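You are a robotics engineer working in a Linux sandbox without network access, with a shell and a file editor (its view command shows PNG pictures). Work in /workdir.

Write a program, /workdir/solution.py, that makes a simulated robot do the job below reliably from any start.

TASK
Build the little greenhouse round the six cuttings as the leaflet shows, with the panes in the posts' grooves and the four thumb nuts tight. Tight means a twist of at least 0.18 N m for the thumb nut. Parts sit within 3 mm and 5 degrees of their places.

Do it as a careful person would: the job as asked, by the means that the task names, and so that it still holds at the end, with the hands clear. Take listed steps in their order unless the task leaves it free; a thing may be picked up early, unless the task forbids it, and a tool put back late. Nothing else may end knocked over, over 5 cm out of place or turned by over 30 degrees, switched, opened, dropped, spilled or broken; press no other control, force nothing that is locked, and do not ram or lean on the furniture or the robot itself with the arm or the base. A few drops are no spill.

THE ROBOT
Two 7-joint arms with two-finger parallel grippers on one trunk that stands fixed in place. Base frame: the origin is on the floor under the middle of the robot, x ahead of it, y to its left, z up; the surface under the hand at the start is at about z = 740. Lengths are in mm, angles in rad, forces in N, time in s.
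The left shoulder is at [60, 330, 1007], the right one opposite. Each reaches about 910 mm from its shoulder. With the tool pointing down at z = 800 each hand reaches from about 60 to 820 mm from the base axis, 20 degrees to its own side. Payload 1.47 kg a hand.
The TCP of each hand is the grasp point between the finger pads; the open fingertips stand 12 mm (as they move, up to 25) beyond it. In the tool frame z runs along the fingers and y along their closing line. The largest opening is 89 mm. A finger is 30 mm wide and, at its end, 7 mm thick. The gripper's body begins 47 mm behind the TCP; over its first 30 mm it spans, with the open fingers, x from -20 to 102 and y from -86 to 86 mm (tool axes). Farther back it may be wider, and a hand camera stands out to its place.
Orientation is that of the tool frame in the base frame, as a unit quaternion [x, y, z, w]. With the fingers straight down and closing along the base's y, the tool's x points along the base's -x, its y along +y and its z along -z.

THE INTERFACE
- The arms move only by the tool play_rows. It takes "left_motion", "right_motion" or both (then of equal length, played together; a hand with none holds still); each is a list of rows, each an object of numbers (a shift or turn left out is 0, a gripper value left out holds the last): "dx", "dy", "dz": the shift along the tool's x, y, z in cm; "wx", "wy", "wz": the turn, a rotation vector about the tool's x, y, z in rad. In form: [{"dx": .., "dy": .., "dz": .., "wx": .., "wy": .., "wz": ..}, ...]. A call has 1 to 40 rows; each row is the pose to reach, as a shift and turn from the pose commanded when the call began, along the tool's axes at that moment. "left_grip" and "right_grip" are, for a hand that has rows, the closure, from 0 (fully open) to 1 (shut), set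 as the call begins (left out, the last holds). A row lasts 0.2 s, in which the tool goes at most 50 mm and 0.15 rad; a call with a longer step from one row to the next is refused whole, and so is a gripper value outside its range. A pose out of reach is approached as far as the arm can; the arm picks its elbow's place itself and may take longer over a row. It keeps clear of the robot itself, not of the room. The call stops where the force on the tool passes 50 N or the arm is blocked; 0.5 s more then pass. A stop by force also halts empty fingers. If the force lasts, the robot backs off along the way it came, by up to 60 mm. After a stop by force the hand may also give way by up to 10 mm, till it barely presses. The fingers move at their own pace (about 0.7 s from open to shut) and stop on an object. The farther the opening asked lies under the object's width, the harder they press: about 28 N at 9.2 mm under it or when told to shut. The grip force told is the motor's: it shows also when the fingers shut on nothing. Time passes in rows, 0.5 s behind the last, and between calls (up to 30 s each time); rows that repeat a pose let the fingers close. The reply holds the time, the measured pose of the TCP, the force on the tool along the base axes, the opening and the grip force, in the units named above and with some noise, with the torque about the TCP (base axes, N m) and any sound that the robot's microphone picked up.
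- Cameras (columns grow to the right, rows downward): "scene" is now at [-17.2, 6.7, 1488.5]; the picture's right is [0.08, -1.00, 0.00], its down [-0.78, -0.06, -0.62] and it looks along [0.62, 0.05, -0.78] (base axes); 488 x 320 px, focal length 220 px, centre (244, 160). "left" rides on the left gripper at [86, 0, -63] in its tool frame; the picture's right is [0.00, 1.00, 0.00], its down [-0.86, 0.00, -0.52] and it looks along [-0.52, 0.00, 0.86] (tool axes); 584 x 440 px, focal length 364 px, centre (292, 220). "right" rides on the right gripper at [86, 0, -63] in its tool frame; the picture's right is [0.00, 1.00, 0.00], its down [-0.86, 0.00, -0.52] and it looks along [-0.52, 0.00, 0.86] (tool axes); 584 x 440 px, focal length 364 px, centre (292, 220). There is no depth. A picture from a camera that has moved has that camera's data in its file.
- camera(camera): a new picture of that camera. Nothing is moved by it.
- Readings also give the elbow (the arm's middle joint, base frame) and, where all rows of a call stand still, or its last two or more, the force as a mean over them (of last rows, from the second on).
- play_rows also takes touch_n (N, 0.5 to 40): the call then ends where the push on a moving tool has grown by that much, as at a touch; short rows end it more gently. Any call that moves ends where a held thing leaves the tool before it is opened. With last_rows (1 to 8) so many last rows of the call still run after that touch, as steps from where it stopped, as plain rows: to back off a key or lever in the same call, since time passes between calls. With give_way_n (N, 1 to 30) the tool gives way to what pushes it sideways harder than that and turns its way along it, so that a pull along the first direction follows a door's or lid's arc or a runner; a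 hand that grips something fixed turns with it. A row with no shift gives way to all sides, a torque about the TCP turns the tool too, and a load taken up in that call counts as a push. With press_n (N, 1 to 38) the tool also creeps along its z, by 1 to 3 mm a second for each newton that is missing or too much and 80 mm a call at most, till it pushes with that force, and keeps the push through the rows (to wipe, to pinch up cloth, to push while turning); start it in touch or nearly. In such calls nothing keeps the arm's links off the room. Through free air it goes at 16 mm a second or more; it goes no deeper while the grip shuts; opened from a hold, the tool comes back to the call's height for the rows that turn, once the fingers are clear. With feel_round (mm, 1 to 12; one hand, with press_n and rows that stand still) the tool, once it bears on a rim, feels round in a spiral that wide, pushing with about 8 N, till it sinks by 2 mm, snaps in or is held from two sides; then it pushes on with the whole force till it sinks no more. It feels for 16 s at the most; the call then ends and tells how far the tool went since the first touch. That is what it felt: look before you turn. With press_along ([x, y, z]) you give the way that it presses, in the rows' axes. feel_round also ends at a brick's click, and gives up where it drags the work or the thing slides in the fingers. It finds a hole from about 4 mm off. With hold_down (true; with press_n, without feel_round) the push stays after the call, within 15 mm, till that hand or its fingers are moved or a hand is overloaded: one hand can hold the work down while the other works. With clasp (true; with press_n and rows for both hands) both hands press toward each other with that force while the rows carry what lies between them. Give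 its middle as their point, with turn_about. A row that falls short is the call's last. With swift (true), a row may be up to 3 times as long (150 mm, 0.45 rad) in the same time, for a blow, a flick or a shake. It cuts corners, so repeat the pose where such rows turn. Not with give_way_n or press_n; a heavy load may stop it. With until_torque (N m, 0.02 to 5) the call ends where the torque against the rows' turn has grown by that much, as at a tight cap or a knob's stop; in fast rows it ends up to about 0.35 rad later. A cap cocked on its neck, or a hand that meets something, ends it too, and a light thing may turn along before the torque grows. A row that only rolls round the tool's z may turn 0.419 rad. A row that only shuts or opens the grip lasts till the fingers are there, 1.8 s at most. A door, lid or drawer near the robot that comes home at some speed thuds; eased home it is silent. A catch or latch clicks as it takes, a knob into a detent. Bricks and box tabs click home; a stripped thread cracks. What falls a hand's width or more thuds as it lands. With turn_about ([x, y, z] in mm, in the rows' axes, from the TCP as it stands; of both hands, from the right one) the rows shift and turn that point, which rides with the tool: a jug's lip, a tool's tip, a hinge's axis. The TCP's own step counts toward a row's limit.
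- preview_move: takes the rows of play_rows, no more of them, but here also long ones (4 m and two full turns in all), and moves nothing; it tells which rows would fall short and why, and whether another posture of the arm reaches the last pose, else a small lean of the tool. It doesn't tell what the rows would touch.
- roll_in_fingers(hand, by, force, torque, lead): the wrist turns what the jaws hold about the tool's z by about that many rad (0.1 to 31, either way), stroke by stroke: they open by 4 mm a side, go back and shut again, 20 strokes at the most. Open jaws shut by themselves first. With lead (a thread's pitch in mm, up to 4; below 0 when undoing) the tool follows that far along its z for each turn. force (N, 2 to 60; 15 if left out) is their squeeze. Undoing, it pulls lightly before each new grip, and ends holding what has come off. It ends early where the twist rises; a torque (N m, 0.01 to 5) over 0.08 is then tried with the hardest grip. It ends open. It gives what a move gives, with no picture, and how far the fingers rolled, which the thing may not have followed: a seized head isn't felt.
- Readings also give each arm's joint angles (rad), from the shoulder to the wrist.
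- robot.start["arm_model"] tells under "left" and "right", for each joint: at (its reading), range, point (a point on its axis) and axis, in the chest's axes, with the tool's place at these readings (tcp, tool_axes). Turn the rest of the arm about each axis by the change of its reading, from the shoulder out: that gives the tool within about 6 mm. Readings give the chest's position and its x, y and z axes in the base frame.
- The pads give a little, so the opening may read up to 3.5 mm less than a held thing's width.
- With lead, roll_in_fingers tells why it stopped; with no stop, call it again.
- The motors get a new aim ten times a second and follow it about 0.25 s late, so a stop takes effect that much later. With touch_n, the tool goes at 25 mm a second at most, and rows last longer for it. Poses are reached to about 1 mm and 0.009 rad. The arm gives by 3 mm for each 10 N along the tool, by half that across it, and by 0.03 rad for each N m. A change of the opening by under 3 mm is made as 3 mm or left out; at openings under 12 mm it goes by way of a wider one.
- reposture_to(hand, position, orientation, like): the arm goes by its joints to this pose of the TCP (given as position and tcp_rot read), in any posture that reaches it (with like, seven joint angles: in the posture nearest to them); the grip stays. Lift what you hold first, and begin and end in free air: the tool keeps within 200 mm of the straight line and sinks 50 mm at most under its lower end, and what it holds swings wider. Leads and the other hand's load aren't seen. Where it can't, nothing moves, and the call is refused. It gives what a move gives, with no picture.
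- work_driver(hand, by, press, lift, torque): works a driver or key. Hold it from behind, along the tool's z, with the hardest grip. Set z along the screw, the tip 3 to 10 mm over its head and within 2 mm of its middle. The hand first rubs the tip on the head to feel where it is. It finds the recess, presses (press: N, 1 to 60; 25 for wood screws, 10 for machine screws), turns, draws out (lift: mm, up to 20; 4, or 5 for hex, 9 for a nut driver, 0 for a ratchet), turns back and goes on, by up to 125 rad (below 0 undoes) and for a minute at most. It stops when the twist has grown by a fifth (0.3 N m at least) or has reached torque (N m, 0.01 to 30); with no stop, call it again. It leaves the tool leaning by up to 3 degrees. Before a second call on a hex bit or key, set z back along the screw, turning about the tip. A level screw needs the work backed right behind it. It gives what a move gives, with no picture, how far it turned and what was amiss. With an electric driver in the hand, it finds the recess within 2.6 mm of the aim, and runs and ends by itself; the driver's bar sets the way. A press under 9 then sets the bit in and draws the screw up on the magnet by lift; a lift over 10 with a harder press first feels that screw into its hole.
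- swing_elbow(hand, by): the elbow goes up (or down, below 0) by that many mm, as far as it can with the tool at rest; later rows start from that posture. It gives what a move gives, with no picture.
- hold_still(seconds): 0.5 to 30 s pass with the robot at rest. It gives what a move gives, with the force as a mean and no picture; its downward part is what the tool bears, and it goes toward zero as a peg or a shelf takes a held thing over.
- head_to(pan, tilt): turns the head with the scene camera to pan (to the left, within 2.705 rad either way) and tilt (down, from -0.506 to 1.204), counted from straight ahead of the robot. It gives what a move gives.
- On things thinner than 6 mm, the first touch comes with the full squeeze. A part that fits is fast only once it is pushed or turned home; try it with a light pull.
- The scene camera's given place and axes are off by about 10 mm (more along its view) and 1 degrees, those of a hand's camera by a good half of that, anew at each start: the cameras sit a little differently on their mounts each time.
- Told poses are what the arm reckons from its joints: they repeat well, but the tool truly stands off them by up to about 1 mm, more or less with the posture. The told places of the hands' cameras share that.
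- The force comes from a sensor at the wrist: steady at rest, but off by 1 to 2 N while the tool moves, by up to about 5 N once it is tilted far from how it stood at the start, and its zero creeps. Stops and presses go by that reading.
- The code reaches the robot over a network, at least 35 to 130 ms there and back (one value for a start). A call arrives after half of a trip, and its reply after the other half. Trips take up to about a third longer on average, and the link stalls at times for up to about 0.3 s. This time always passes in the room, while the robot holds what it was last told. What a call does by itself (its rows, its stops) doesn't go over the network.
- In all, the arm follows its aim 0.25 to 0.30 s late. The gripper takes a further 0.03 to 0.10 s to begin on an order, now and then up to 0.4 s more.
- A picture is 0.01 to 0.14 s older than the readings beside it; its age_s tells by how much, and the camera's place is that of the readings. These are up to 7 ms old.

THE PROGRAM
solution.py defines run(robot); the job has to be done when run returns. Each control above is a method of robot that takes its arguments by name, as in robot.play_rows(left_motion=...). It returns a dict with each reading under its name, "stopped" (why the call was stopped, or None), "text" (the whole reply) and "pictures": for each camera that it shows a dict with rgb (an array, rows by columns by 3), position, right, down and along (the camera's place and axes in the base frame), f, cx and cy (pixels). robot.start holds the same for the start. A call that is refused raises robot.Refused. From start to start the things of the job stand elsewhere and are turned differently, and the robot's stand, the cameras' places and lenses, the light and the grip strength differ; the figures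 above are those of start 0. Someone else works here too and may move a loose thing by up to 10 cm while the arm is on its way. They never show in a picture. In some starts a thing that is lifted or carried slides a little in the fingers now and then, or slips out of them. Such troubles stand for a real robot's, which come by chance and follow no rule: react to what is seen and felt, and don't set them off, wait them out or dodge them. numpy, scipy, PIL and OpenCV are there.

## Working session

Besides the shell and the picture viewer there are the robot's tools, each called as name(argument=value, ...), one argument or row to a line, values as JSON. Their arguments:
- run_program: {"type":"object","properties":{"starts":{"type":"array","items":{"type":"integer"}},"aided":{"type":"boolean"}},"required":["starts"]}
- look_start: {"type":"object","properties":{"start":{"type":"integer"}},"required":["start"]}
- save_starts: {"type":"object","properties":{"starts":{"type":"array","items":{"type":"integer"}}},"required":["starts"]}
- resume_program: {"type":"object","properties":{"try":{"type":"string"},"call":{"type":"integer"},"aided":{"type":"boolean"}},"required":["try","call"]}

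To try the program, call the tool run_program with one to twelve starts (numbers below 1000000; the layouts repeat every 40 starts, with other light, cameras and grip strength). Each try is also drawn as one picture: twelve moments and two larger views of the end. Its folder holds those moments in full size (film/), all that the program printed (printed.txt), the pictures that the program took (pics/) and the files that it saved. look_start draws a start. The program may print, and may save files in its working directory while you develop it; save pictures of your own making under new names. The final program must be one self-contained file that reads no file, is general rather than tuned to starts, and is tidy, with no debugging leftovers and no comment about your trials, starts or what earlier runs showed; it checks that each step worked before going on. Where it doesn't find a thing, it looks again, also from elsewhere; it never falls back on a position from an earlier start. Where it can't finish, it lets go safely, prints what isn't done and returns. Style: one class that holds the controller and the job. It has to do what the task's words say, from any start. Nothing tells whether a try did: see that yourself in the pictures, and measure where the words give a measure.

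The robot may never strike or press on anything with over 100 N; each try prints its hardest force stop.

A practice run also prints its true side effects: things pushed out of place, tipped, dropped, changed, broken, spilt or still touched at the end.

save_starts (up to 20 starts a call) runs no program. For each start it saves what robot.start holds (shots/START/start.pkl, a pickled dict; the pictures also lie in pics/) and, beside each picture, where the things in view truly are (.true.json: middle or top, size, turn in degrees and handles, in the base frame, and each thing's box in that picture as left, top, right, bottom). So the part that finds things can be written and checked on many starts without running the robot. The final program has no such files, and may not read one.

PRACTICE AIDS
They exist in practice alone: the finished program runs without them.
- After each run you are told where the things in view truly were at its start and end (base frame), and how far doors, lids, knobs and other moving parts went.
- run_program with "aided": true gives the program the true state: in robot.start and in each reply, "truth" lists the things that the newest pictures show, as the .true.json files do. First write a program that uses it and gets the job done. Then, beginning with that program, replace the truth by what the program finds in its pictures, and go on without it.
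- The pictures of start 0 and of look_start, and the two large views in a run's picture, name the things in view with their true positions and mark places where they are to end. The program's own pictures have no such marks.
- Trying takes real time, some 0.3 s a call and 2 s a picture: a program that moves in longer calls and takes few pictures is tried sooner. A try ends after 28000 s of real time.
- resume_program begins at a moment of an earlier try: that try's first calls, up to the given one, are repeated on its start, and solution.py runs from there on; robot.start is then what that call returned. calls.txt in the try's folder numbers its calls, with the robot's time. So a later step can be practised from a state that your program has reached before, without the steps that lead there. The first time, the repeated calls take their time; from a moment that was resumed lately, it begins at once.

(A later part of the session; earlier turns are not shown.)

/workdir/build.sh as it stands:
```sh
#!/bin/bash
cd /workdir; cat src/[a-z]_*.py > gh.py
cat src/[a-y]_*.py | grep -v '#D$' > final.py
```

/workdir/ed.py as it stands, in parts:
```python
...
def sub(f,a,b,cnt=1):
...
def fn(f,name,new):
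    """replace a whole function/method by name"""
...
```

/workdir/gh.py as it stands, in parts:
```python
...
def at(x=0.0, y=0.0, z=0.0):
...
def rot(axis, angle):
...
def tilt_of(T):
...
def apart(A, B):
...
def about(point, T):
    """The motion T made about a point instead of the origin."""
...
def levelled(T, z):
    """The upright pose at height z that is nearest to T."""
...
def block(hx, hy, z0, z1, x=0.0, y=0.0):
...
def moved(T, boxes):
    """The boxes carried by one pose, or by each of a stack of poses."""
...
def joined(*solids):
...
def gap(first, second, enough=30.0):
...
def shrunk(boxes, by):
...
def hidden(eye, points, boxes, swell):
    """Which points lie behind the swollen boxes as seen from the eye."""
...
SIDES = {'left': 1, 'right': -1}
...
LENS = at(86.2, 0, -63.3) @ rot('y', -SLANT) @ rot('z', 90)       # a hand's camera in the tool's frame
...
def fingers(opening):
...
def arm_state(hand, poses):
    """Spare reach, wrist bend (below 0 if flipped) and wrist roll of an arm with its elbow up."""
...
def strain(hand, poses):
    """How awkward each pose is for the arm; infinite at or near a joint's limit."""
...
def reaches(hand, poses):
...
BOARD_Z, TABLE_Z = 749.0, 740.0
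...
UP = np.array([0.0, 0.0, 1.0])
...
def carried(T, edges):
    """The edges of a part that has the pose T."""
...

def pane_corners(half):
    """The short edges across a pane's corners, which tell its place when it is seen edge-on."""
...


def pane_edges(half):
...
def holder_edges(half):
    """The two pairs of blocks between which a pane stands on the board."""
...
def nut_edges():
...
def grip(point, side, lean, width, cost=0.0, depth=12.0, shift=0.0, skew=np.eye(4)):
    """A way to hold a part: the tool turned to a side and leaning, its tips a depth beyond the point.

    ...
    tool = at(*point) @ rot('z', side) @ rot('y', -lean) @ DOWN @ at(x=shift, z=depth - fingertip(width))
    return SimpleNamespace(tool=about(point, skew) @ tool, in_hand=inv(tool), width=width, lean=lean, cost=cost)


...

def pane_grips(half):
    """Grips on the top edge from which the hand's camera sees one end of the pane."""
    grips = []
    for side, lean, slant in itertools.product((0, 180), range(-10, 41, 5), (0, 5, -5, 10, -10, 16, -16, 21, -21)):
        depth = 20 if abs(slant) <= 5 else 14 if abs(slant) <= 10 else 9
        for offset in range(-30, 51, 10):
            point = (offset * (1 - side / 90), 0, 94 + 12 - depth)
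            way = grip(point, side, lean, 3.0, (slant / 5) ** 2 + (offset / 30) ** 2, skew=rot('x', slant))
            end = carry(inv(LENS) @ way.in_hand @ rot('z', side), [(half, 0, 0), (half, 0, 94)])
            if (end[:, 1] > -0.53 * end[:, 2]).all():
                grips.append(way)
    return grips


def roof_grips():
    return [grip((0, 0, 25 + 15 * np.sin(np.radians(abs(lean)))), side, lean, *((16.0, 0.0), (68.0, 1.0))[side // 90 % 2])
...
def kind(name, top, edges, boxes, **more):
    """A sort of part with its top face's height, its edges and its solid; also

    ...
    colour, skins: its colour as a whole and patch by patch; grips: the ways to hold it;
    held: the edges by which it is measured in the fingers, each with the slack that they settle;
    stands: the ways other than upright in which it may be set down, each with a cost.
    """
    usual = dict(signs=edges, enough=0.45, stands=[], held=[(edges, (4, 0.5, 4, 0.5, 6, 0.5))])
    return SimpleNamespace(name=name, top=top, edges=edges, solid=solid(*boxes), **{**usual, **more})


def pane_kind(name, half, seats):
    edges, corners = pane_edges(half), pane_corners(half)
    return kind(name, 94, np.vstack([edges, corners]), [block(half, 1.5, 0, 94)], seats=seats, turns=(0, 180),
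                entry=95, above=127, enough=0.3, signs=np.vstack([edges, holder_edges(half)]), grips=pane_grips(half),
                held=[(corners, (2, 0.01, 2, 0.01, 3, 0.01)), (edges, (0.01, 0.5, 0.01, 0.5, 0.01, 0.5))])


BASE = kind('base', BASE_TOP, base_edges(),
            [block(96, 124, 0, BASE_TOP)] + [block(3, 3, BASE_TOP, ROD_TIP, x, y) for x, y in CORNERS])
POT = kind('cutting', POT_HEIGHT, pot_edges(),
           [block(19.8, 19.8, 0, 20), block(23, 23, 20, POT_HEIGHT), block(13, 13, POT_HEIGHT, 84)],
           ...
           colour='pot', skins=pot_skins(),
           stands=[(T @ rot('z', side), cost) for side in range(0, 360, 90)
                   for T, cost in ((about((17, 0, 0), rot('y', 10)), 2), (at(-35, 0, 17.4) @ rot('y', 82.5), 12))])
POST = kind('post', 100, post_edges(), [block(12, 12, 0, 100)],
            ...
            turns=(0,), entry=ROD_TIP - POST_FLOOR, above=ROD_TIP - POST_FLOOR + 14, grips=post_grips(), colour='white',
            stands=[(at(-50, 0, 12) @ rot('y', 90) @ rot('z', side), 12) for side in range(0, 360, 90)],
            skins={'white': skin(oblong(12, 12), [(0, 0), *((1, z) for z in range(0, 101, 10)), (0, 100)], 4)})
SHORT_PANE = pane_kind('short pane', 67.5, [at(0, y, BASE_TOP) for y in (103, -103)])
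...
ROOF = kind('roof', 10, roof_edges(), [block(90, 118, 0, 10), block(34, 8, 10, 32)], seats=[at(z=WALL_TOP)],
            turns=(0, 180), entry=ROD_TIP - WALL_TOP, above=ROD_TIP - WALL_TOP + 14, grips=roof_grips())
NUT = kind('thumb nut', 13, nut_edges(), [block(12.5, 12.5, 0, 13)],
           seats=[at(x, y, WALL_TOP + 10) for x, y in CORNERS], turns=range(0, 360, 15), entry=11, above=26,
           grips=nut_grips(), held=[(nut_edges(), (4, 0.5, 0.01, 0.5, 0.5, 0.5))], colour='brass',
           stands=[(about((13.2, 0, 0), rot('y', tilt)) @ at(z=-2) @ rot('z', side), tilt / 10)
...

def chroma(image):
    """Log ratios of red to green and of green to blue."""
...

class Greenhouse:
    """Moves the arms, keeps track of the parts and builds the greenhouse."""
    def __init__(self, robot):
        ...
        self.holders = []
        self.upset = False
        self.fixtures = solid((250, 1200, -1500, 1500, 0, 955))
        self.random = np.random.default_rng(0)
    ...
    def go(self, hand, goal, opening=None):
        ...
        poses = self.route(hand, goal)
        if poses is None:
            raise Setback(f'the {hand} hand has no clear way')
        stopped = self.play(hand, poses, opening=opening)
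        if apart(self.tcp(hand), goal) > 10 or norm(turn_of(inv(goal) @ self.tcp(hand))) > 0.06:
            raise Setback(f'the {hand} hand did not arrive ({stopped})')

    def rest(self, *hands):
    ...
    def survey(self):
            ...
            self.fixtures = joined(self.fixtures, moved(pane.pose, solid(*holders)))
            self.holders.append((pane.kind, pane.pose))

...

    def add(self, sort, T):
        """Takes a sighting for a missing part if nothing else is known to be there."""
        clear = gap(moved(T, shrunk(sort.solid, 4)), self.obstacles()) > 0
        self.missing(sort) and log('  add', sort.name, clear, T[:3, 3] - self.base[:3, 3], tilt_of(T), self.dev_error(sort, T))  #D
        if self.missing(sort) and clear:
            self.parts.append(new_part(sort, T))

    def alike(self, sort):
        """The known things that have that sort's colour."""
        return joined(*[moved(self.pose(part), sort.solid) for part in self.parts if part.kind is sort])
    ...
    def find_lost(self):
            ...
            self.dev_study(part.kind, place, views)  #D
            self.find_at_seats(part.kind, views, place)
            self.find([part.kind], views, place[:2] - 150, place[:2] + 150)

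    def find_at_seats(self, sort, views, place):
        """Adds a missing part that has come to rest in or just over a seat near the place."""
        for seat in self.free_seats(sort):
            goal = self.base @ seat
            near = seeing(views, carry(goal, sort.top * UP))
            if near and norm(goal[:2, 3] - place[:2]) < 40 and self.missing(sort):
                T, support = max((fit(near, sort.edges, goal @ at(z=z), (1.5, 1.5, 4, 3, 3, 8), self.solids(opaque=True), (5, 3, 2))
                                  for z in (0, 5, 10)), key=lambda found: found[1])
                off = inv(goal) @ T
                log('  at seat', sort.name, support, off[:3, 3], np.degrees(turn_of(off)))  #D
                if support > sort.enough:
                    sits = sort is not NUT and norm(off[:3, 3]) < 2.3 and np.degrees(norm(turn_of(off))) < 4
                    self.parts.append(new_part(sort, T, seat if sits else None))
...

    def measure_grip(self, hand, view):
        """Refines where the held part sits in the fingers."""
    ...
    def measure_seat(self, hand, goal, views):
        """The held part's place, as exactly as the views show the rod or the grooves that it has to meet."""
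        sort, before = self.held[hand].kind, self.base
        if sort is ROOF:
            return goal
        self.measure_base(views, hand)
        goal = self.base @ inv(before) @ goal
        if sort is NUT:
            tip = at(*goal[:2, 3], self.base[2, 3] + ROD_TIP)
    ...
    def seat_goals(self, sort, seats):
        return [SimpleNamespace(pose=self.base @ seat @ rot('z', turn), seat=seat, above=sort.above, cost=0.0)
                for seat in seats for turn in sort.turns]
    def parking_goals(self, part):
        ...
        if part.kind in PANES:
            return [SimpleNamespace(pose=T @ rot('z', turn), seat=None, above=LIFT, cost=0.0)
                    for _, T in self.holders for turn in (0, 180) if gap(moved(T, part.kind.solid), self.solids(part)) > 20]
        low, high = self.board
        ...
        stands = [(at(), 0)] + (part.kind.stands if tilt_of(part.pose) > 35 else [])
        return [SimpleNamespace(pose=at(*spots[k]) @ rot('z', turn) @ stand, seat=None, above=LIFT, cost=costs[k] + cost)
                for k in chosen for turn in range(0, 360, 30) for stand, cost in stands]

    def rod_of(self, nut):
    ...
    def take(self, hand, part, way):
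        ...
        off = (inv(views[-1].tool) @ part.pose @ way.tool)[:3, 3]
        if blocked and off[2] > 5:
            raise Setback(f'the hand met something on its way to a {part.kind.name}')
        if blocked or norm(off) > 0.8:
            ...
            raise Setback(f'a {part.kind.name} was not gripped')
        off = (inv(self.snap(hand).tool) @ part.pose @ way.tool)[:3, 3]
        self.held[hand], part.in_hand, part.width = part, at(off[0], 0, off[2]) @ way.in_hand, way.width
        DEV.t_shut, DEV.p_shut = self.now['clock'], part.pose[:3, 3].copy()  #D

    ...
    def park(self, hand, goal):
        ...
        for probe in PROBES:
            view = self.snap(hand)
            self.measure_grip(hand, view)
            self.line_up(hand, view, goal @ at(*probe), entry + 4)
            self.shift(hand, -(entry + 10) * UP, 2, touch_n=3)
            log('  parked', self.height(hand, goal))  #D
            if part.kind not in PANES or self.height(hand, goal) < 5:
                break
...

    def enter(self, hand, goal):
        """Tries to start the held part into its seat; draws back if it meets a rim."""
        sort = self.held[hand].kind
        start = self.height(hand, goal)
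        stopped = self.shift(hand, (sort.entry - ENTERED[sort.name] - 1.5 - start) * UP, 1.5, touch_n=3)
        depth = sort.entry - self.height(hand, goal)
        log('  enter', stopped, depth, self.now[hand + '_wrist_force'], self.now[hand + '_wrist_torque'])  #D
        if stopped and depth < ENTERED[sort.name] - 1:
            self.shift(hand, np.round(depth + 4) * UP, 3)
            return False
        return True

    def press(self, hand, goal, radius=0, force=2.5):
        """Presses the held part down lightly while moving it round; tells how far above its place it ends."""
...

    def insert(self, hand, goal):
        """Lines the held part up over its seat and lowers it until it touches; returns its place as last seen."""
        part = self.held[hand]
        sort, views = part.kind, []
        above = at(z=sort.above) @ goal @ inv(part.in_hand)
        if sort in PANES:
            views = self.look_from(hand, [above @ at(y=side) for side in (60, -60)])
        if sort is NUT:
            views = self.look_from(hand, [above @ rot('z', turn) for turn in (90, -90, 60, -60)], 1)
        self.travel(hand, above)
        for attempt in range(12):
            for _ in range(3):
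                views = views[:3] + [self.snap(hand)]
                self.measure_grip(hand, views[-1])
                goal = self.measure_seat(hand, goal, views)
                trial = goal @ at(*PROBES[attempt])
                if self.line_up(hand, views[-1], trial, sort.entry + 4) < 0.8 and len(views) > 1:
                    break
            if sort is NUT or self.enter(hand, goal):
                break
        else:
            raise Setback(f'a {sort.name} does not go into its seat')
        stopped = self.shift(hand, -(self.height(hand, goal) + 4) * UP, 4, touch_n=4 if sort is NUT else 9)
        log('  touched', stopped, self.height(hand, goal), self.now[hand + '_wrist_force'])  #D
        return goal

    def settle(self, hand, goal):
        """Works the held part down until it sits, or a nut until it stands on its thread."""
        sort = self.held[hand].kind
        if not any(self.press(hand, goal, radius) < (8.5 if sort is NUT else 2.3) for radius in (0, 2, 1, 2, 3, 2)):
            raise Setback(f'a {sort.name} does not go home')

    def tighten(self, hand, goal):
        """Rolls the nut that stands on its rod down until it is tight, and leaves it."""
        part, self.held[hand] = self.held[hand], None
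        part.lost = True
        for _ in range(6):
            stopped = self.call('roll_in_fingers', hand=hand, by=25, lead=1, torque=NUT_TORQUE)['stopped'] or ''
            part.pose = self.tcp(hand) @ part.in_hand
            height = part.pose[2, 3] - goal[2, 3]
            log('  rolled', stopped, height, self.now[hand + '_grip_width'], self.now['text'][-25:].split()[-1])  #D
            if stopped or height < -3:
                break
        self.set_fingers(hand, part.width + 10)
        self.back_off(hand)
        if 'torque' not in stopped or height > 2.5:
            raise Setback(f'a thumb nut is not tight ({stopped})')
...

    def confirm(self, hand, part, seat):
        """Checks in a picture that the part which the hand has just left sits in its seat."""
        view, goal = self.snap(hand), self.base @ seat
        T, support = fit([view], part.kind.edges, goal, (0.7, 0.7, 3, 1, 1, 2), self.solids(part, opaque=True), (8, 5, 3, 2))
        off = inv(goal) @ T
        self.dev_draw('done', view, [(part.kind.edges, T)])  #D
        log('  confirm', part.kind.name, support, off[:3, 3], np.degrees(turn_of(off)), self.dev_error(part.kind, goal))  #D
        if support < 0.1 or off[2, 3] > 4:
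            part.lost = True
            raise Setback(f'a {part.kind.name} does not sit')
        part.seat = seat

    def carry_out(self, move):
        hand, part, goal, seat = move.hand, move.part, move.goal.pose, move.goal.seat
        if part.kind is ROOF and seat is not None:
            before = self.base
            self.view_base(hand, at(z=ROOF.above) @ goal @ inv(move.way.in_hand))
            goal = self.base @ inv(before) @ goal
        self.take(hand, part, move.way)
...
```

View /workdir/v/a.png

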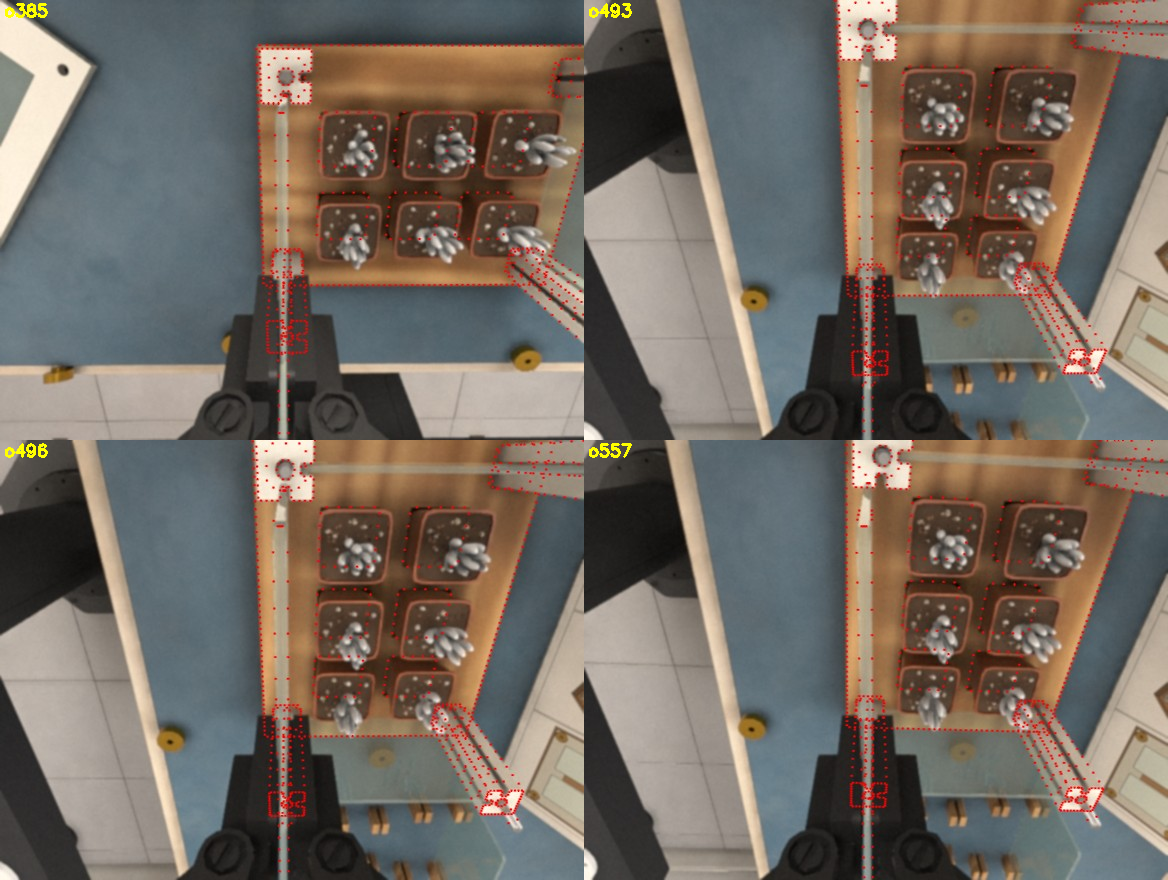

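```bash
cd /workdir; cat > t1.py <<'EOF'
from z import *
R=load('23:148'); ims=[]
print([n for n in R if 475<n<500 or 585<n<600])
for n in (491,493,496,557,591,593):
    if n not in R: continue
    v=R[n]; w=view_of(v); T=w.tool@v['held'][1]
    nxt=[R[m] for m in R if m>n and R[m]['held']][0]; T=w.tool@nxt['held'][1]
    ends=[carry(T,(s*95.5,0,94)) for s in (1,-1)]; e=min(ends,key=lambda p:project(w,p)[0][1] if project(w,p)[1]>5 else 1e9)
    s=1 if e is ends[0] else -1
    c=project(w,e)[0]; print(n,np.round(nxt['held'][1][:3,3],1),np.round(inv(nxt['held'][1])[:3,2],3),c)
    ims.append(label(crop(w,c-[0,20],(20,45),7,pts=[carry(T,(s*95.5,y,z)) for y in (3,-3) for z in (0,94)]),str(n)))
sheet(ims,6)
EOF
python3 t1.py;  awk '$1>=575 && $1<=600' runs/023_start148/log.txt | grep -vE " base |groove" | cut -d' ' -f1,3- | cut -c1-120; grep "move long" runs/023_start148/log.txt | cut -c1-100
```

```text
[477, 479, 482, 484, 487, 489, 491, 493, 496, 587, 589, 591, 593, 595, 599]
491 [-22.5   0.   98.1] [ 0.03  0.   -1.  ] [279.53  85.67]
493 [-23.4   0.   97.9] [ 0.04  0.   -1.  ] [279.68  85.28]
496 [-23.5   0.   97.9] [ 0.04  0.   -1.  ] [279.68  85.7 ]
557 [-20.5   0.   98.5] [ 0.01  0.   -1.  ] [279.5   85.77]
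591 [-22.8   0.   97.9] [ 0.03  0.   -1.  ] [279.67  89.74]
593 [-19.6   0.1  98.5] [-0.01  0.   -1.  ] [279.38  89.82]
578  measure long pane 0.53 0.53 [0.44 -0.39 -0.93] err [0.1 0.7 -0.9] yaw -0 tilt 0/0
581  measure long pane 0.55 0.63 [0.03 0.02 -0.45] err [0.1 0.7 -1.4] yaw -0 tilt 0/0
583  shut 2.80 [-1.22 -0.44 0.75] [0.3, 1.0, 0.7]
591  grip long pane 0.23 [-0.42 -0. -0.03] [-0. -1.44 0.]
591  grip long pane 0.68 [-0. -0.02 -0.] [-0.05 0. 0.05]
591  off [-4.44 -0.54 128.41] [0.21 1.85 -0.23]
593  grip long pane 0.32 [0.28 0. 0.01] [-0. 1.71 0.]
593  grip long pane 0.71 [0. 0.02 -0.] [-0.01 0. -0.02]
593  off [1.71 0.37 98.47] [0.2 -1.66 -0.42]
595  grip long pane 0.31 [0.03 0. 0.] [-0. 0.11 0.]
595  grip long pane 0.65 [-0. 0. -0.] [-0.04 0. 0.01]
595  off [1.8 -0.2 99.86] [0.09 -0.76 -0.12]
597  enter touch@5 0.95 [0.2, 0.4, 0.9] [-0.13, 0.04, -0.01]
599  grip long pane 0.31 [0.03 0. 0.] [-0. 0.2 -0.]
599  grip long pane 0.65 [-0. -0.01 -0.] [-0.08 0. 0.01]
599  off [1.23 0.12 98.74] [0.02 0.06 -0.19]
475 763s move long pane right seat lean 0 1.40 0.44 [75.69 -299.56 0.13] 0.20 [-74.99 -0.23 22.03]
573 868s move long pane right seat lean 0 1.38 0.44 [-14.58 -297.79 -0.76] 0.02 [-75.02 -0.15 21.92]
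616 928s move long pane right seat lean 15 2.39 0.44 [121.22 -299.77 0.07] 0.41 [74.99 0.28 22.04]
```

View /workdir/v/a.png

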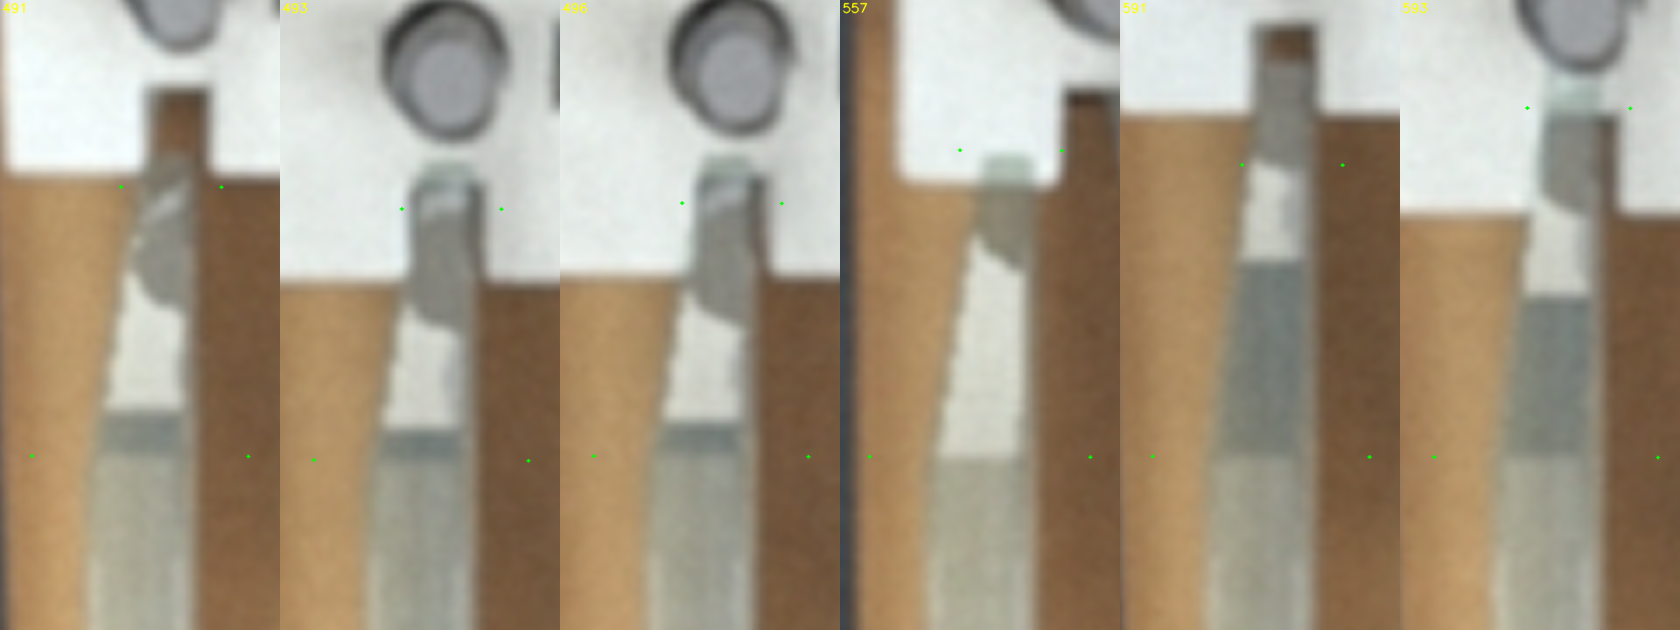

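```bash
cd /workdir; cat > t1.py <<'EOF'
from z import *
R=load('23:122'); ims=[]
v=R[116]; w=view_of(v); H=v['held'][1]
res=[]
for dz in (0,4,8,12):
  for dx in (-4,0,4):
    for a in (-12,-6,0,6,12):
        T0=w.tool@at(dx,0,dz)@rot('y',a)
        T,s=fit([w],carried(H,POT.edges),T0,(4,0.5,4,0.5,6,0.5),solid(),(5,3,2)); c=inv(w.tool)@T
        res.append((round(s,2),np.round(c[:3,3],1).tolist(),np.round(np.degrees(turn_of(c)),1).tolist(),T))
res.sort(key=lambda r:-r[0])
for r in res[:3]: print(r[:3])
ims.append(crop(w,(292,290),(100,100),3,[(POT.edges,w.tool@H)])); ims.append(crop(w,(292,290),(100,100),3,[(POT.edges,res[0][3]@H)]))
R=load('23:148'); row=[]
for n in (484,487,489,587,589,379,381,383):
    if n not in R: continue
    v=R[n]; w=view_of(v); H=(v['held'] or R[487]['held'])[1]; T=w.tool@H; half=95.5 if n>400 else 67.5
    s=1 if H[0,0]>0 else -1; c=project(w,carry(T,(s*half,0,94)))[0]
    row.append(label(crop(w,c-[0,20],(12,50),6,pts=[carry(T,(s*half,y,z)) for y in (2.5,-2.5) for z in (0,94)]),str(n)))
cv2.imwrite('v/a.png',np.hstack([ims[0][:,100:500],ims[1][:,100:500]]+row)[:,:,::-1])
EOF
python3 t1.py
```

```text
(np.float64(0.22), [-2.1, 0.1, 1.4], [-0.1, 0.2, -0.0])
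(np.float64(0.21), [0.5, -0.2, -1.4], [0.0, -4.6, 0.0])
(np.float64(0.21), [-0.1, -0.2, 0.2], [-0.0, 0.3, -0.0])
```

View /workdir/v/a.png

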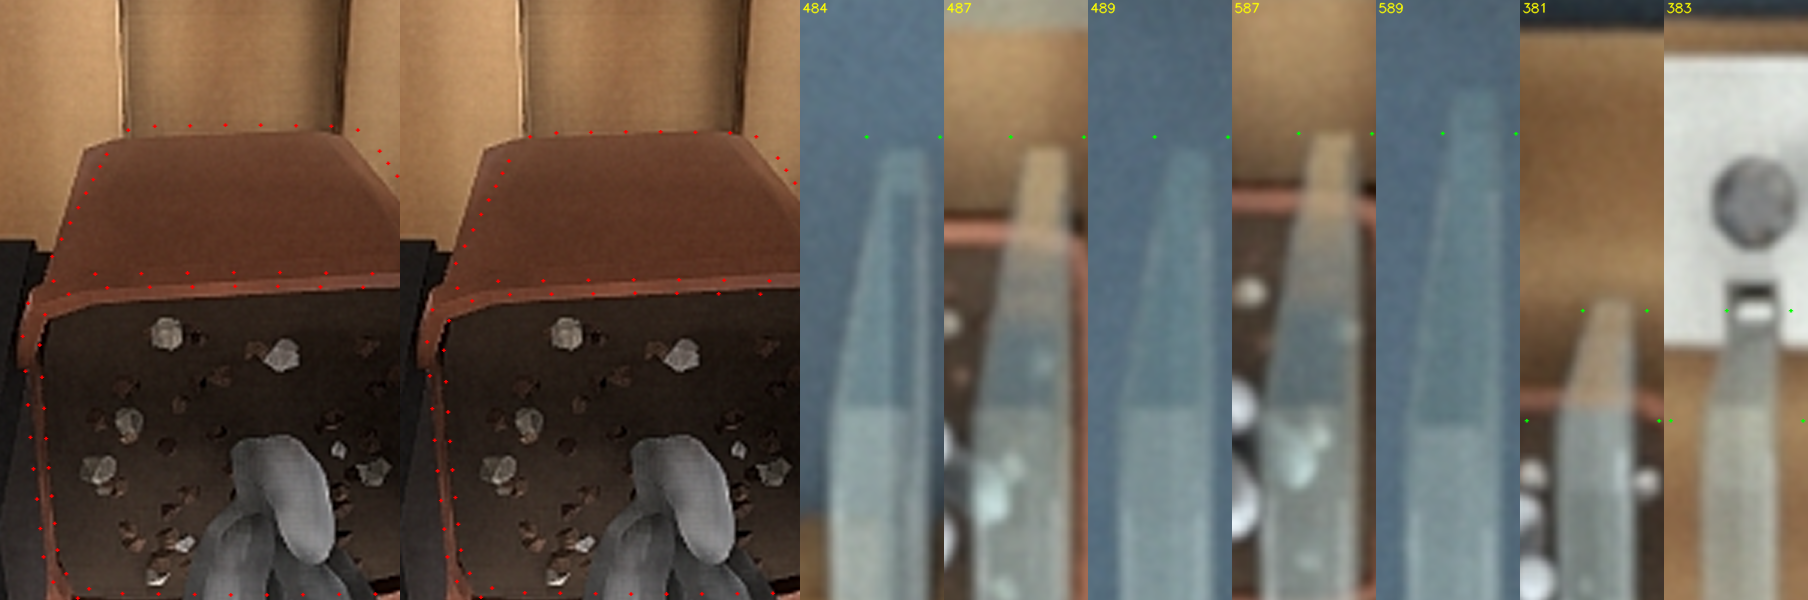

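```bash
cd /workdir; grep -E "^ *(370|371|376) " runs/023_start121/calls.txt | cut -c1-300; tail -3 runs/023_start121/calls.txt | cut -c1-200; python3 - <<'EOF'
from z import *
import pickle
s=pickle.load(open('runs/023_start121/state1.pkl','rb')); m=s['now']; print([k for k in m])
EOF
python3 - <<'EOF'
import pickle,numpy as np
np.set_printoptions(precision=2,suppress=True,linewidth=200)
s=pickle.load(open('/workdir/shots/0/start.pkl','rb'))
for h in ('left','right'):
    a=s['arm_model'][h]; print(h,{k:(v if k!='joints' else None) for k,v in a.items()} if isinstance(a,dict) and 'joints' in a else type(a))
    for j in a['joints']: print('  ',j)
EOF
```

```text
370 603.2 s play_rows
371 607.5 s play_rows
376 614.3 s play_rows
379 619.8 s play_rows
380 619.9 s camera
381 621.3 s play_rows
['stopped', 'text', 'clock', 'left_position', 'left_tcp_rot', 'left_wrist_force', 'left_wrist_torque', 'left_grip_width', 'left_grip_force', 'left_joint angles', 'left_elbow', 'right_position', 'right_tcp_rot', 'right_wrist_force', 'right_wrist_torque', 'right_grip_width', 'right_grip_force', 'right_joint angles', 'right_elbow', "left joints allow a turn about the tool's z of", 'chest position', 'chest axes', 'head pan, tilt', 'truth']
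left <class 'dict'>Traceback (most recent call last):
  File "<stdin>", line 6, in <module>
KeyError: 'joints'
```

```bash
cd /workdir; python3 - <<'EOF'
import pickle,numpy as np
s=pickle.load(open('/workdir/shots/0/start.pkl','rb'))
print(s['arm_model']['left'])
EOF
```

```text
{'at': [0.67911, -0.24592, -0.24871, 2.2033, -0.06493, 1.17845, -2.67873], 'range': [[-3.05433, 3.05433], [-2.02458, 2.05949], [-3.05433, 3.05433], [-0.05236, 3.15905], [-3.05433, 3.05433], [-1.65806, 3.10669], [-3.05433, 3.05433]], 'point': [[60.0, 330.0, 0.0], [60.0, 330.0, 0.0], [4.5, 374.8, 284.2], [51.0, 353.9, 296.6], [362.9, 204.0, 236.8], [362.9, 204.0, 236.8], [430.9, 170.1, 139.8]], 'axis': [[0.0, 0.0, -1.0], [0.6281, 0.7781, 0.0], [0.1895, -0.1529, -0.9699], [0.4231, 0.9041, -0.0599], [-0.8267, 0.4122, 0.383], [0.4463, 0.8949, 0.0], [0.0005, -0.0003, 1.0]], 'slides': [False, False, False, False, False, False, False], 'tcp': [430.8, 170.1, -10.0], 'tool_axes': [[-1.0, -0.0002, 0.0005], [-0.0002, 1.0, 0.0003], [-0.0005, 0.0003, -1.0]]}
```

```bash
cd /workdir; cat > e1.py <<'EOF'
from ed import *
# ---- parts
fn(B,'pane_corners','')
fn(B,'pane_grips','''
def pane_grips(half):
    """Grips on the top edge from which the hand's camera sees the face of one end of the pane."""
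    grips = []
    for side, lean, slant in itertools.product((0, 180), range(-10, 41, 5), (0, 5, -5, 10, -10, 16, -16, 21, -21)):
        depth = 20 if abs(slant) <= 5 else 14 if abs(slant) <= 10 else 9
        for offset in range(-30, int(half) - 15, 10):
            point = (offset * (1 - side / 90), 0, 94 + 12 - depth)
            way = grip(point, side, lean, 3.0, (slant / 5) ** 2 + (offset / 35) ** 2, skew=rot('x', slant))
            to_camera = inv(LENS) @ way.in_hand @ rot('z', side)
            end = carry(to_camera, [(half, 0, 0), (half, 0, 94)])
            if (end[:, 1] > -0.5 * end[:, 2]).all() and inv(to_camera)[0, 3] > half + 12:
                grips.append(way)
    return grips
''')
fn(B,'pane_kind','''
def pane_kind(name, half, seats):
    return kind(name, 94, pane_edges(half), [block(half, 1.5, 0, 94)], seats=seats, turns=(0, 180), entry=95, above=127,
                enough=0.3, signs=np.vstack([pane_edges(half), holder_edges(half)]), grips=pane_grips(half),
                play=(0.01, 0.5, 0.01, 0.5, 0.01, 0.5))
''')
sub(B,"held=[(edges, (4, 0.5, 4, 0.5, 6, 0.5))])","play=(1.5, 0.5, 4, 0.7, 5, 0.7))")
sub(B,"""    held: the edges by which it is measured in the fingers, each with the slack that they settle;
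    stands: the ways other than upright in which it may be set down, each with a cost.
""","""    play: how far it may shift and turn in the fingers, as far as its edges tell, along and about the tool's axes;
    stands: tilts, each with a cost, from which it falls upright; lying: its pose on one side.
""")
sub(B,"held=[(nut_edges(), (4, 0.5, 0.01, 0.5, 0.5, 0.5))]","play=(0.3, 0.3, 3, 0.3, 2, 0.3)")
sub(B,"""           stands=[(T @ rot('z', side), cost) for side in range(0, 360, 90)
                   for T, cost in ((about((17, 0, 0), rot('y', 10)), 2), (at(-35, 0, 17.4) @ rot('y', 82.5), 12))])""",
"""           play=(1.5, 0.5, 4, 4, 5, 3), lying=at(-35, 0, 17.4) @ rot('y', 82.5),
           stands=[(about((17, 0, 0), rot('y', 10)) @ rot('z', side), 2) for side in range(0, 360, 90)])""")
sub(B,"""            stands=[(at(-50, 0, 12) @ rot('y', 90) @ rot('z', side), 12) for side in range(0, 360, 90)],
""","""            lying=at(-50, 0, 12) @ rot('y', 90),
""")
sub(B,"width=width, lean=lean, cost=cost)","width=width, lean=lean, cost=cost,\n                           square=np.allclose(skew, np.eye(4)))")
sub(B,"grips=roof_grips())","grips=roof_grips(),\n            play=(2, 0.5, 3, 2, 4, 1))")
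# ---- sight
sub(C,"def chroma(image):",'''def fit_held(view, sort, in_hand, slack):
    """The pose in the tool's frame at which a held part shows best, if it has slid or turned or not."""
    edges, fits = carried(in_hand, sort.edges), []
    down = -view.tool[2, :3]
    for drop, turn in itertools.product((0, 4, 8) if slack[2] > 1 else (0,), (0, 5, -5) if slack[4] > 2 else (0,)):
        start = view.tool @ at(*(drop * down)) @ rot('y', turn)
        T, support = fit([view], edges, start, slack, solid(), (8, 5, 3, 2), view.tool)
        fits.append((support * (0.93 if drop or turn else 1), inv(view.tool) @ T @ in_hand))
    return max(fits, key=lambda found: found[0])[::-1]


def pane_end(tool, sort, in_hand):
    """The bottom and the top corner of the held pane's end by the camera, and the way out of that end."""
    side = np.sign(in_hand[0, 0])
    corners = [(side * sort.solid[0, 4, 0], 0, z) for z in (1, sort.top)]
    return carry(tool @ in_hand, corners), side * (tool @ in_hand)[:3, 0]


def fit_pane_end(view, sort, in_hand):
    """The pose in the tool's frame at which both corners of a held pane's end show best over the plain board."""
    corners, out = pane_end(at(), sort, in_hand)
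    patch = np.array([along * out + across * in_hand[:3, 1] for along in (0.25, 0.5, 0.75, 1) for across in (-0.7, 0, 0.7)])
    points = np.array([corner + way * size * patch for corner, size in zip(corners, (2.0, 1.0)) for way in (-1, 1)])
    slides = np.array(list(itertools.product(np.arange(-2, 2.1, 0.5), np.arange(-1, 9.1, 0.5), np.arange(-9, 9.1, 0.2))))
    turns = Rotation.from_euler('y', slides[:, 2:], degrees=True).as_matrix()
    shifts = slides[:, :1] * out - slides[:, 1:2] * in_hand[:3, 2]
    pixels = project(view, carry(view.tool, points.reshape(-1, 3) @ turns.transpose(0, 2, 1) + shifts[:, None]))[0]
    shades = sample(np.log(view.image[..., :2].sum(2) + 16), pixels).reshape(len(slides), 2, 2, -1).mean(3)
    steps = shades[..., 0] - shades[..., 1]
    steps = steps / np.maximum(steps.max(0), 0.03)
    best = np.argmax(steps.sum(1) - 0.02 * ((slides / (1, 3, 2.5)) ** 2).sum(1))
    return at(*shifts[best]) @ rot('y', slides[best, 2]) @ in_hand, steps[best].min()


def chroma(image):''')
# ---- job
fn(J,'add','''
    def add(self, sort, T):
        """Takes a sighting for a missing part if nothing else is known to be there."""
        body, middle = moved(T, shrunk(sort.solid, 4)), moved(T, solid(block(1, 1, sort.top / 2, sort.top / 2)))
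        clear = gap(body, joined(moved(self.base, BASE.solid), self.solids())) > 0 and gap(middle, self.fixtures) > -3
        self.missing(sort) and log('  add', sort.name, clear, T[:3, 3] - self.base[:3, 3], tilt_of(T), self.dev_error(sort, T))  #D
        if self.missing(sort) and clear:
            self.parts.append(new_part(sort, T))
''')
fn(J,'measure_grip','''
    def measure_grip(self, hand, view, slack=None):
        """Refines where the held part sits in the fingers."""
        part = self.held[hand]
        T, support = fit_held(view, part.kind, part.in_hand, slack or part.kind.play)
        log('  grip', part.kind.name, support, (T @ inv(part.in_hand))[:3, 3], np.degrees(turn_of(T @ inv(part.in_hand))))  #D
        part.in_hand = T

    def measure_pane(self, hand, near):
        """Holds the pane over bare board, near that pose of the tool, and refines where it sits in the fingers."""
        part, things = self.held[hand], self.obstacles()
        shifts = sorted(itertools.product(range(-240, 241, 15), repeat=2), key=norm)
        for T in (at(x, y) @ near for x, y in shifts):
            eye, (corners, out) = (T @ LENS)[:3, 3], pane_end(T, part.kind, part.in_hand)
            rays = np.vstack([corners + way * out for way in np.arange(-8, 15, 4)]) - eye
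            spots = eye + rays * (BOARD_Z + 1 - eye[2]) / rays[:, 2:]
            if ((spots[:, :2] > self.board[0] + 10).all() and (spots[:, :2] < self.board[1] - 10).all()
                    and not hidden(eye, spots + 10 * UP, things, 9).any()
                    and reaches(hand, T) and gap(moved(T, self.body(hand)), things) > 8):
                self.travel(hand, T)
                view = self.snap(hand)
                self.measure_grip(hand, view)
                T, support = fit_pane_end(view, part.kind, part.in_hand)
                log('  end', support, (T @ inv(part.in_hand))[:3, 3], np.degrees(turn_of(T @ inv(part.in_hand)))[1])  #D
                part.in_hand = T if support > 0.5 else part.in_hand
                return
''')
sub(J,'''        sort, before = self.held[hand].kind, self.base
        if sort is ROOF:
            return goal
        self.measure_base(views, hand)
        goal = self.base @ inv(before) @ goal
''','''        sort, before = self.held[hand].kind, self.base
        if sort is ROOF:
            return goal
        self.measure_base(views, hand)
        goal = levelled(self.base @ inv(before) @ goal, goal[2, 3])
''')
sub(J,"goal = self.base @ inv(before) @ goal\n        self.take","goal = levelled(self.base @ inv(before) @ goal, goal[2, 3])\n        self.take")
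sub(J,"pose=self.base @ seat @ rot('z', turn), seat=seat","pose=levelled(self.base, BOARD_Z) @ seat @ rot('z', turn), seat=seat")
sub(J,"""        off = (inv(self.snap(hand).tool) @ part.pose @ way.tool)[:3, 3]
        self.held[hand], part.in_hand, part.width = part, at(off[0], 0, off[2]) @ way.in_hand, way.width
""","""        view = self.snap(hand)
        off = (inv(view.tool) @ part.pose @ way.tool)[:3, 3]
        self.held[hand], part.in_hand, part.width = part, at(off[0], 0, off[2]) @ way.in_hand, way.width
        if part.kind is NUT:
            self.measure_grip(hand, view, (2, 0.5, 0.01, 0.01, 0.01, 0.01))
""")
fn(J,'insert','''
    def insert(self, hand, goal):
        """Lines the held part up over its seat and starts it in; returns its place as last seen."""
        part = self.held[hand]
        sort, views = part.kind, []
        above = at(z=sort.above) @ goal @ inv(part.in_hand)
        if sort in PANES:
            views = self.look_from(hand, [above @ at(y=side) for side in (60, -60)])
        if sort is NUT:
            views = self.look_from(hand, [above @ rot('z', turn) for turn in (90, -90, 60, -60)], 1)
        for attempt, probe in enumerate(PROBES):
            if sort in PANES and attempt in (0, 1, 6):
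                self.measure_pane(hand, above)
            if attempt == 0 or sort in PANES and attempt in (1, 6):
                self.travel(hand, at(z=sort.above) @ goal @ inv(part.in_hand))
            for look in range(4):
                views = views[:3] + [self.snap(hand)]
                self.measure_grip(hand, views[-1])
                goal = self.measure_seat(hand, goal, views)
                if self.line_up(hand, views[-1], goal @ at(*probe), sort.entry + sort.hover) < 0.8 and (look or attempt):
                    break
            if sort is NUT or self.enter(hand, goal):
                return goal
        raise Setback(f'a {sort.name} does not go into its seat')
''')
fn(J,'enter','''
    def enter(self, hand, goal):
        """Tries to start the held part into its seat; draws back if it meets a rim."""
        sort = self.held[hand].kind
        start = self.height(hand, goal)
        stopped = self.shift(hand, (sort.entry - ENTERED[sort.name] - 1.5 - start) * UP, 1.5, touch_n=3)
        depth = sort.entry - self.height(hand, goal)
        log('  enter', stopped, depth, self.now[hand + '_wrist_force'], self.now[hand + '_wrist_torque'])  #D
        if stopped and depth < ENTERED[sort.name] - 1:
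            self.shift(hand, np.round(max(depth + sort.hover, 4)) * UP, 3)
            return False
        return True
''')
sub(B,"usual = dict(signs=edges, enough=0.45,","usual = dict(signs=edges, enough=0.45, hover=4,")
sub(B,"entry=95, above=127,\n","entry=95, above=127,\n                hover=9,")
sub(B,"hover=9,                enough","hover=9, enough")
fn(J,'settle','''
    def settle(self, hand, goal):
        """Works the held part down until it sits, or a nut until it stands on its thread.

        A part that has slid in the fingers may seem to stop a little short; the picture afterwards decides.
        """
        sort = self.held[hand].kind
        low, force = (8.0, 4) if sort is NUT else (2.3, 9)
        for radius in (0, 0, 2, 1, 2, 3, 2):
            if radius:
                self.press(hand, goal, radius)
            if self.height(hand, goal) > low or not radius:
                stopped = self.shift(hand, -(self.height(hand, goal) + 4) * UP, 4, touch_n=force)
                log('  touched', stopped, self.height(hand, goal), self.now[hand + '_wrist_force'])  #D
            if self.press(hand, goal) < low:
                return
        if self.height(hand, goal) > (10.5 if sort is NUT else 12):
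            raise Setback(f'a {sort.name} does not go home')
''')
sub(J,"if 'torque' not in stopped or height > 2.5:","if 'torque' not in stopped:")
fn(J,'confirm','''
    def confirm(self, hand, part, seat):
        """Checks in pictures that the part which the hand has just left sits in its seat."""
        views, goal, start = [self.snap(hand)], self.base @ seat, self.tcp(hand)
        for turn in (70, -70, None):
            self.measure_base(views, hand)
            goal = self.base @ seat
            T, support = fit_seated(views, part.kind, goal, self.solids(part, opaque=True))
            off = inv(goal) @ T
            self.dev_draw('done', views[-1], [(part.kind.edges, T)])  #D
            log('  confirm', part.kind.name, support, off[:3, 3], np.degrees(turn_of(off)), self.dev_error(part.kind, T))  #D
            if support > 0.25 and sits(off):
                part.seat = seat
                return
            views += self.look_from(hand, [at(z=15) @ start @ rot('z', turn)]) if turn else []
        part.pose, part.lost = T, support < 0.35
        raise Setback(f'a {part.kind.name} does not sit')
''')
sub(C,"def fit_held(",'''def fit_seated(views, sort, goal, blockers):
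    """The pose of a part that is in or just over its place, and its support."""
    slack = (0.5, 0.5, 4, 1, 1, 3) if sort is NUT else (1.5, 1.5, 4, 3, 3, 5)
    fits = [fit(views, sort.edges, goal @ at(z=z), slack, blockers, (5, 3, 2)) for z in (0, 4, 8, 12)]
    return max(fits, key=lambda found: found[1] - 0.005 * apart(found[0], goal))


def sits(off):
    """Whether a part that is off its place by this pose counts as seated."""
    return norm(off[:3, 3]) < 2.8 and np.degrees(norm(turn_of(off))) < 4


def fit_held(''')
fn(J,'find_at_seats','''
    def find_at_seats(self, sort, views, place):
        """Adds a missing part that has come to rest in or just over a seat near the place."""
        for seat in self.free_seats(sort):
            goal = self.base @ seat
            near = seeing(views, carry(goal, sort.top * UP))
            if near and norm(goal[:2, 3] - place[:2]) < 40 and self.missing(sort):
                T, support = fit_seated(near, sort, goal, self.solids(opaque=True))
                log('  at seat', sort.name, support, (inv(goal) @ T)[:3, 3], np.degrees(turn_of(inv(goal) @ T)))  #D
                if support > sort.enough:
                    self.parts.append(new_part(sort, T, seat if sort is not NUT and sits(inv(goal) @ T) else None))
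''')
# planning
fn(J,'plan','''
    def plan(self, part, goals, limit, squeeze=0.0, pose=None):
        """The easiest hand, grip and goal by which the part gets to one of the goals, or None.

        With a squeeze the hand may come that much nearer to the other parts than it should.
        With a pose the plan is made as if the part lay there.
        """
        others, best = self.obstacles(part, squeeze=squeeze), None
        part = part if pose is None else new_part(part.kind, pose)
        ways = [way for way in part.kind.grips if (way.square or tilt_of(part.pose) < 45)
                and (part.kind is not NUT or goals[0].seat is None or way.cost == 0)]
        tools, costs = part.pose @ np.array([way.tool for way in ways]), np.array([way.cost for way in ways])
        poses, more = np.array([goal.pose for goal in goals]), np.array([goal.cost for goal in goals])
        options = [(cost, hand, way) for hand in SIDES for cost, way in zip(costs + self.effort(hand, tools), ways)]
        for cost, hand, way in sorted(options, key=lambda option: option[0]):
            if cost + more.min() >= limit:
                break
            room = self.room_to_take(hand, part, way, others)
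            totals = cost + self.effort(hand, poses @ inv(way.in_hand)) + more + 3 / room if room >= 1 else []
            for k in np.argsort(totals)[:40]:
                other = self.room_to_put(hand, way, goals[k], others) if totals[k] + 0.4 < limit else 0
                if other >= 1 and totals[k] + 3 / other < limit:
                    limit = totals[k] + 3 / other
                    best = SimpleNamespace(cost=limit, part=part, hand=hand, way=way, goal=goals[k])
        return best

    def effort(self, hand, poses):
        """The strain of each pose, and more where the hand has failed in a pose like it."""
        costs = strain(hand, poses)
        for T, weight in self.failed[hand]:
            alike = np.einsum('ij,nij->n', T[:3, :3], poses[:, :3, :3]) > 1 + 2 * np.cos(np.radians(4 * weight))
            costs = costs + weight * (alike & (norm(poses[:, :3, 3] - T[:3, 3], axis=1) < 20 * weight))
        return costs
''')
sub(J,"        self.upset = False\n","        self.failed = {hand: [] for hand in SIDES}\n        self.upset = False\n")
sub(J,"""        if poses is None:
            raise Setback(f'the {hand} hand has no clear way')
        stopped = self.play(hand, poses, opening=opening)
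        if apart(self.tcp(hand), goal) > 10 or norm(turn_of(inv(goal) @ self.tcp(hand))) > 0.06:
            raise Setback(f'the {hand} hand did not arrive ({stopped})')
""","""        stopped = 'no clear way' if poses is None else self.play(hand, poses, opening=opening)
        if apart(self.tcp(hand), goal) > 10 or norm(turn_of(inv(goal) @ self.tcp(hand))) > 0.06:
            self.failed[hand].append((goal, 8))
            log('  short', goal[:3, 3], goal[:3, 2], goal[:3, 0], np.ravel(arm_state(hand, goal)), (inv(goal) @ self.tcp(hand))[:3, 3], np.degrees(turn_of(inv(goal) @ self.tcp(hand))), np.degrees(self.now[hand + '_joint angles']), self.now['text'][:200].replace('\\n', ' '))  #D
            raise Setback(f'the {hand} hand did not arrive ({stopped or "out of reach"})')
""")
sub(J,"""        if blocked and off[2] > 5:
""","""        self.failed[hand].append((views[-1].tool, 2))
        if blocked and off[2] > 5:
""")
sub(J,"""        view = self.snap(hand)
        off = (inv(view.tool) @ part.pose @ way.tool)[:3, 3]
""","""        self.failed[hand].pop()
        view = self.snap(hand)
        off = (inv(view.tool) @ part.pose @ way.tool)[:3, 3]
""")
sub(J,"""        return [SimpleNamespace(pose=at(*spots[k]) @ rot('z', turn) @ stand, seat=None, above=LIFT, cost=costs[k] + cost)
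                for k in chosen for turn in range(0, 360, 30) for stand, cost in stands]
""","""        goals = []
        for k in chosen:
            places = [at(*spots[k]) @ rot('z', turn) for turn in range(0, 360, 30)]
            upright = [board_goal(T @ stand, costs[k] + cost) for T in places for stand, cost in stands]
            goals += upright
            for T in [T @ part.kind.lying for T in places] if lying and k in chosen[:4] else []:
                later = self.plan(part, upright, 16, pose=T)
                goals += [board_goal(T @ rot('z', side), later.cost + 2) for side in range(0, 360, 90) if later]
        return goals
""")
sub(J,"""            return [SimpleNamespace(pose=T @ rot('z', turn), seat=None, above=LIFT, cost=0.0)
                    for _, T in self.holders for turn in (0, 180) if""","""            return [board_goal(T @ rot('z', turn), 0.0) for T in self.holders for turn in (0, 180)
                    if""")
sub(J,"self.holders.append((pane.kind, pane.pose))","self.holders.append(levelled(pane.pose, BOARD_Z))")
sub(J,'''class Greenhouse:''','''def board_goal(pose, cost):
    return SimpleNamespace(pose=pose, seat=None, above=LIFT, cost=cost)


class Greenhouse:''')
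EOF
python3 e1.py; ./build.sh; python3 -m pyflakes gh.py; (python3 sim.py 1 16 18 39 | cut -c1-200) & python3 sim.py 28 36 37 2| cut -c1-200; wait
cat > t1.py <<'EOF'
from z import *
import time
for run,ns in (('23:148',(484,487,489,587,589,381)),):
  R=load(run)
  for n in ns:
    v=R[n]; w=view_of(v); name,H=(v['held'] or R[487]['held']); t=time.time()
    T,s=fit_pane_end(w,KIND[name],H); c=T@inv(H); print(n,round(s,2),c[:3,3],np.degrees(turn_of(c))[1],(pane_end(at(),KIND[name],T)[0]-pane_end(at(),KIND[name],H)[0])[0],'%.2f'%(time.time()-t))
EOF
python3 t1.py
```

```text
1 (715,15) n*0l0:3 drag95 FAIL no hand can take the next part 7s
16 (615,15) c_r-80:17 c*0l-50:11 Sr0:1 Sr15:2 Lr0:2 Lr-10:4 Rl0:1 n*0r0:4 18s
18 (715,65) drag115 c_r-80:19 c*0l-50:14 c*0r35~30:23 n*0l0:4 Sr0:1 Sr-10:4 Lr-5~5:4 FAIL no hand can take the next part 13s
39 (715,-85) drag125 c*10r-50:8 Sr0:1 Sr0:1 Lr-5~5:4 Lr0~16:13 Rl0:1 n*0r0:4 18s
28 (565,65) c_r-80:14 c*0l-50:8 Sr0:1 Sr15:2 Lr0:2 Lr-5:3 Rl0:1 FAIL no hand can take the next part 25s
36 (565,65) c_r-80:14 c*0l-50:8 c_r-80:14 c*0l-50:8 Sr0:1 Sr15:2 Lr0:2 Lr-5:3 Rl0:1 44s
37 (665,65) drag65 c*10r-55:11 c_r-80:16 c*0l-50:11 n*0r5:5 n*0l0:6 Sr0:1 Sr-10:4 Lr0:2 Lr-10~5:8 Rl-5:2 n*0l0:4 32s
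2 (715,65) drag115 c*0r-20:7 n*0l45:20 Sr0:1 Sr-10:4 Lr-5~5:4 FAIL no hand can take the next part 6s
484 0.97 [2. 0. 2.] 7.599999999999939 [14.25  0.   -8.87] 0.12
487 0.99 [2. 0. 1.] 7.599999999999939 [14.25  0.   -9.87] 0.06
489 0.94 [2. 0. 2.] 7.599999999999939 [14.25  0.   -8.87] 0.05
587 1.0 [2.  0.  1.5] 7.599999999999939 [14.22  0.   -9.35] 0.05
589 0.94 [1.5 0.  3. ] 7.99999999999994 [14.32  0.   -8.46] 0.05
381 0.86 [ 1.65  0.   -0.72] 2.399999999999959 [ 6.11  0.   -2.97] 0.05
python3.13: No module named pyflakes
```

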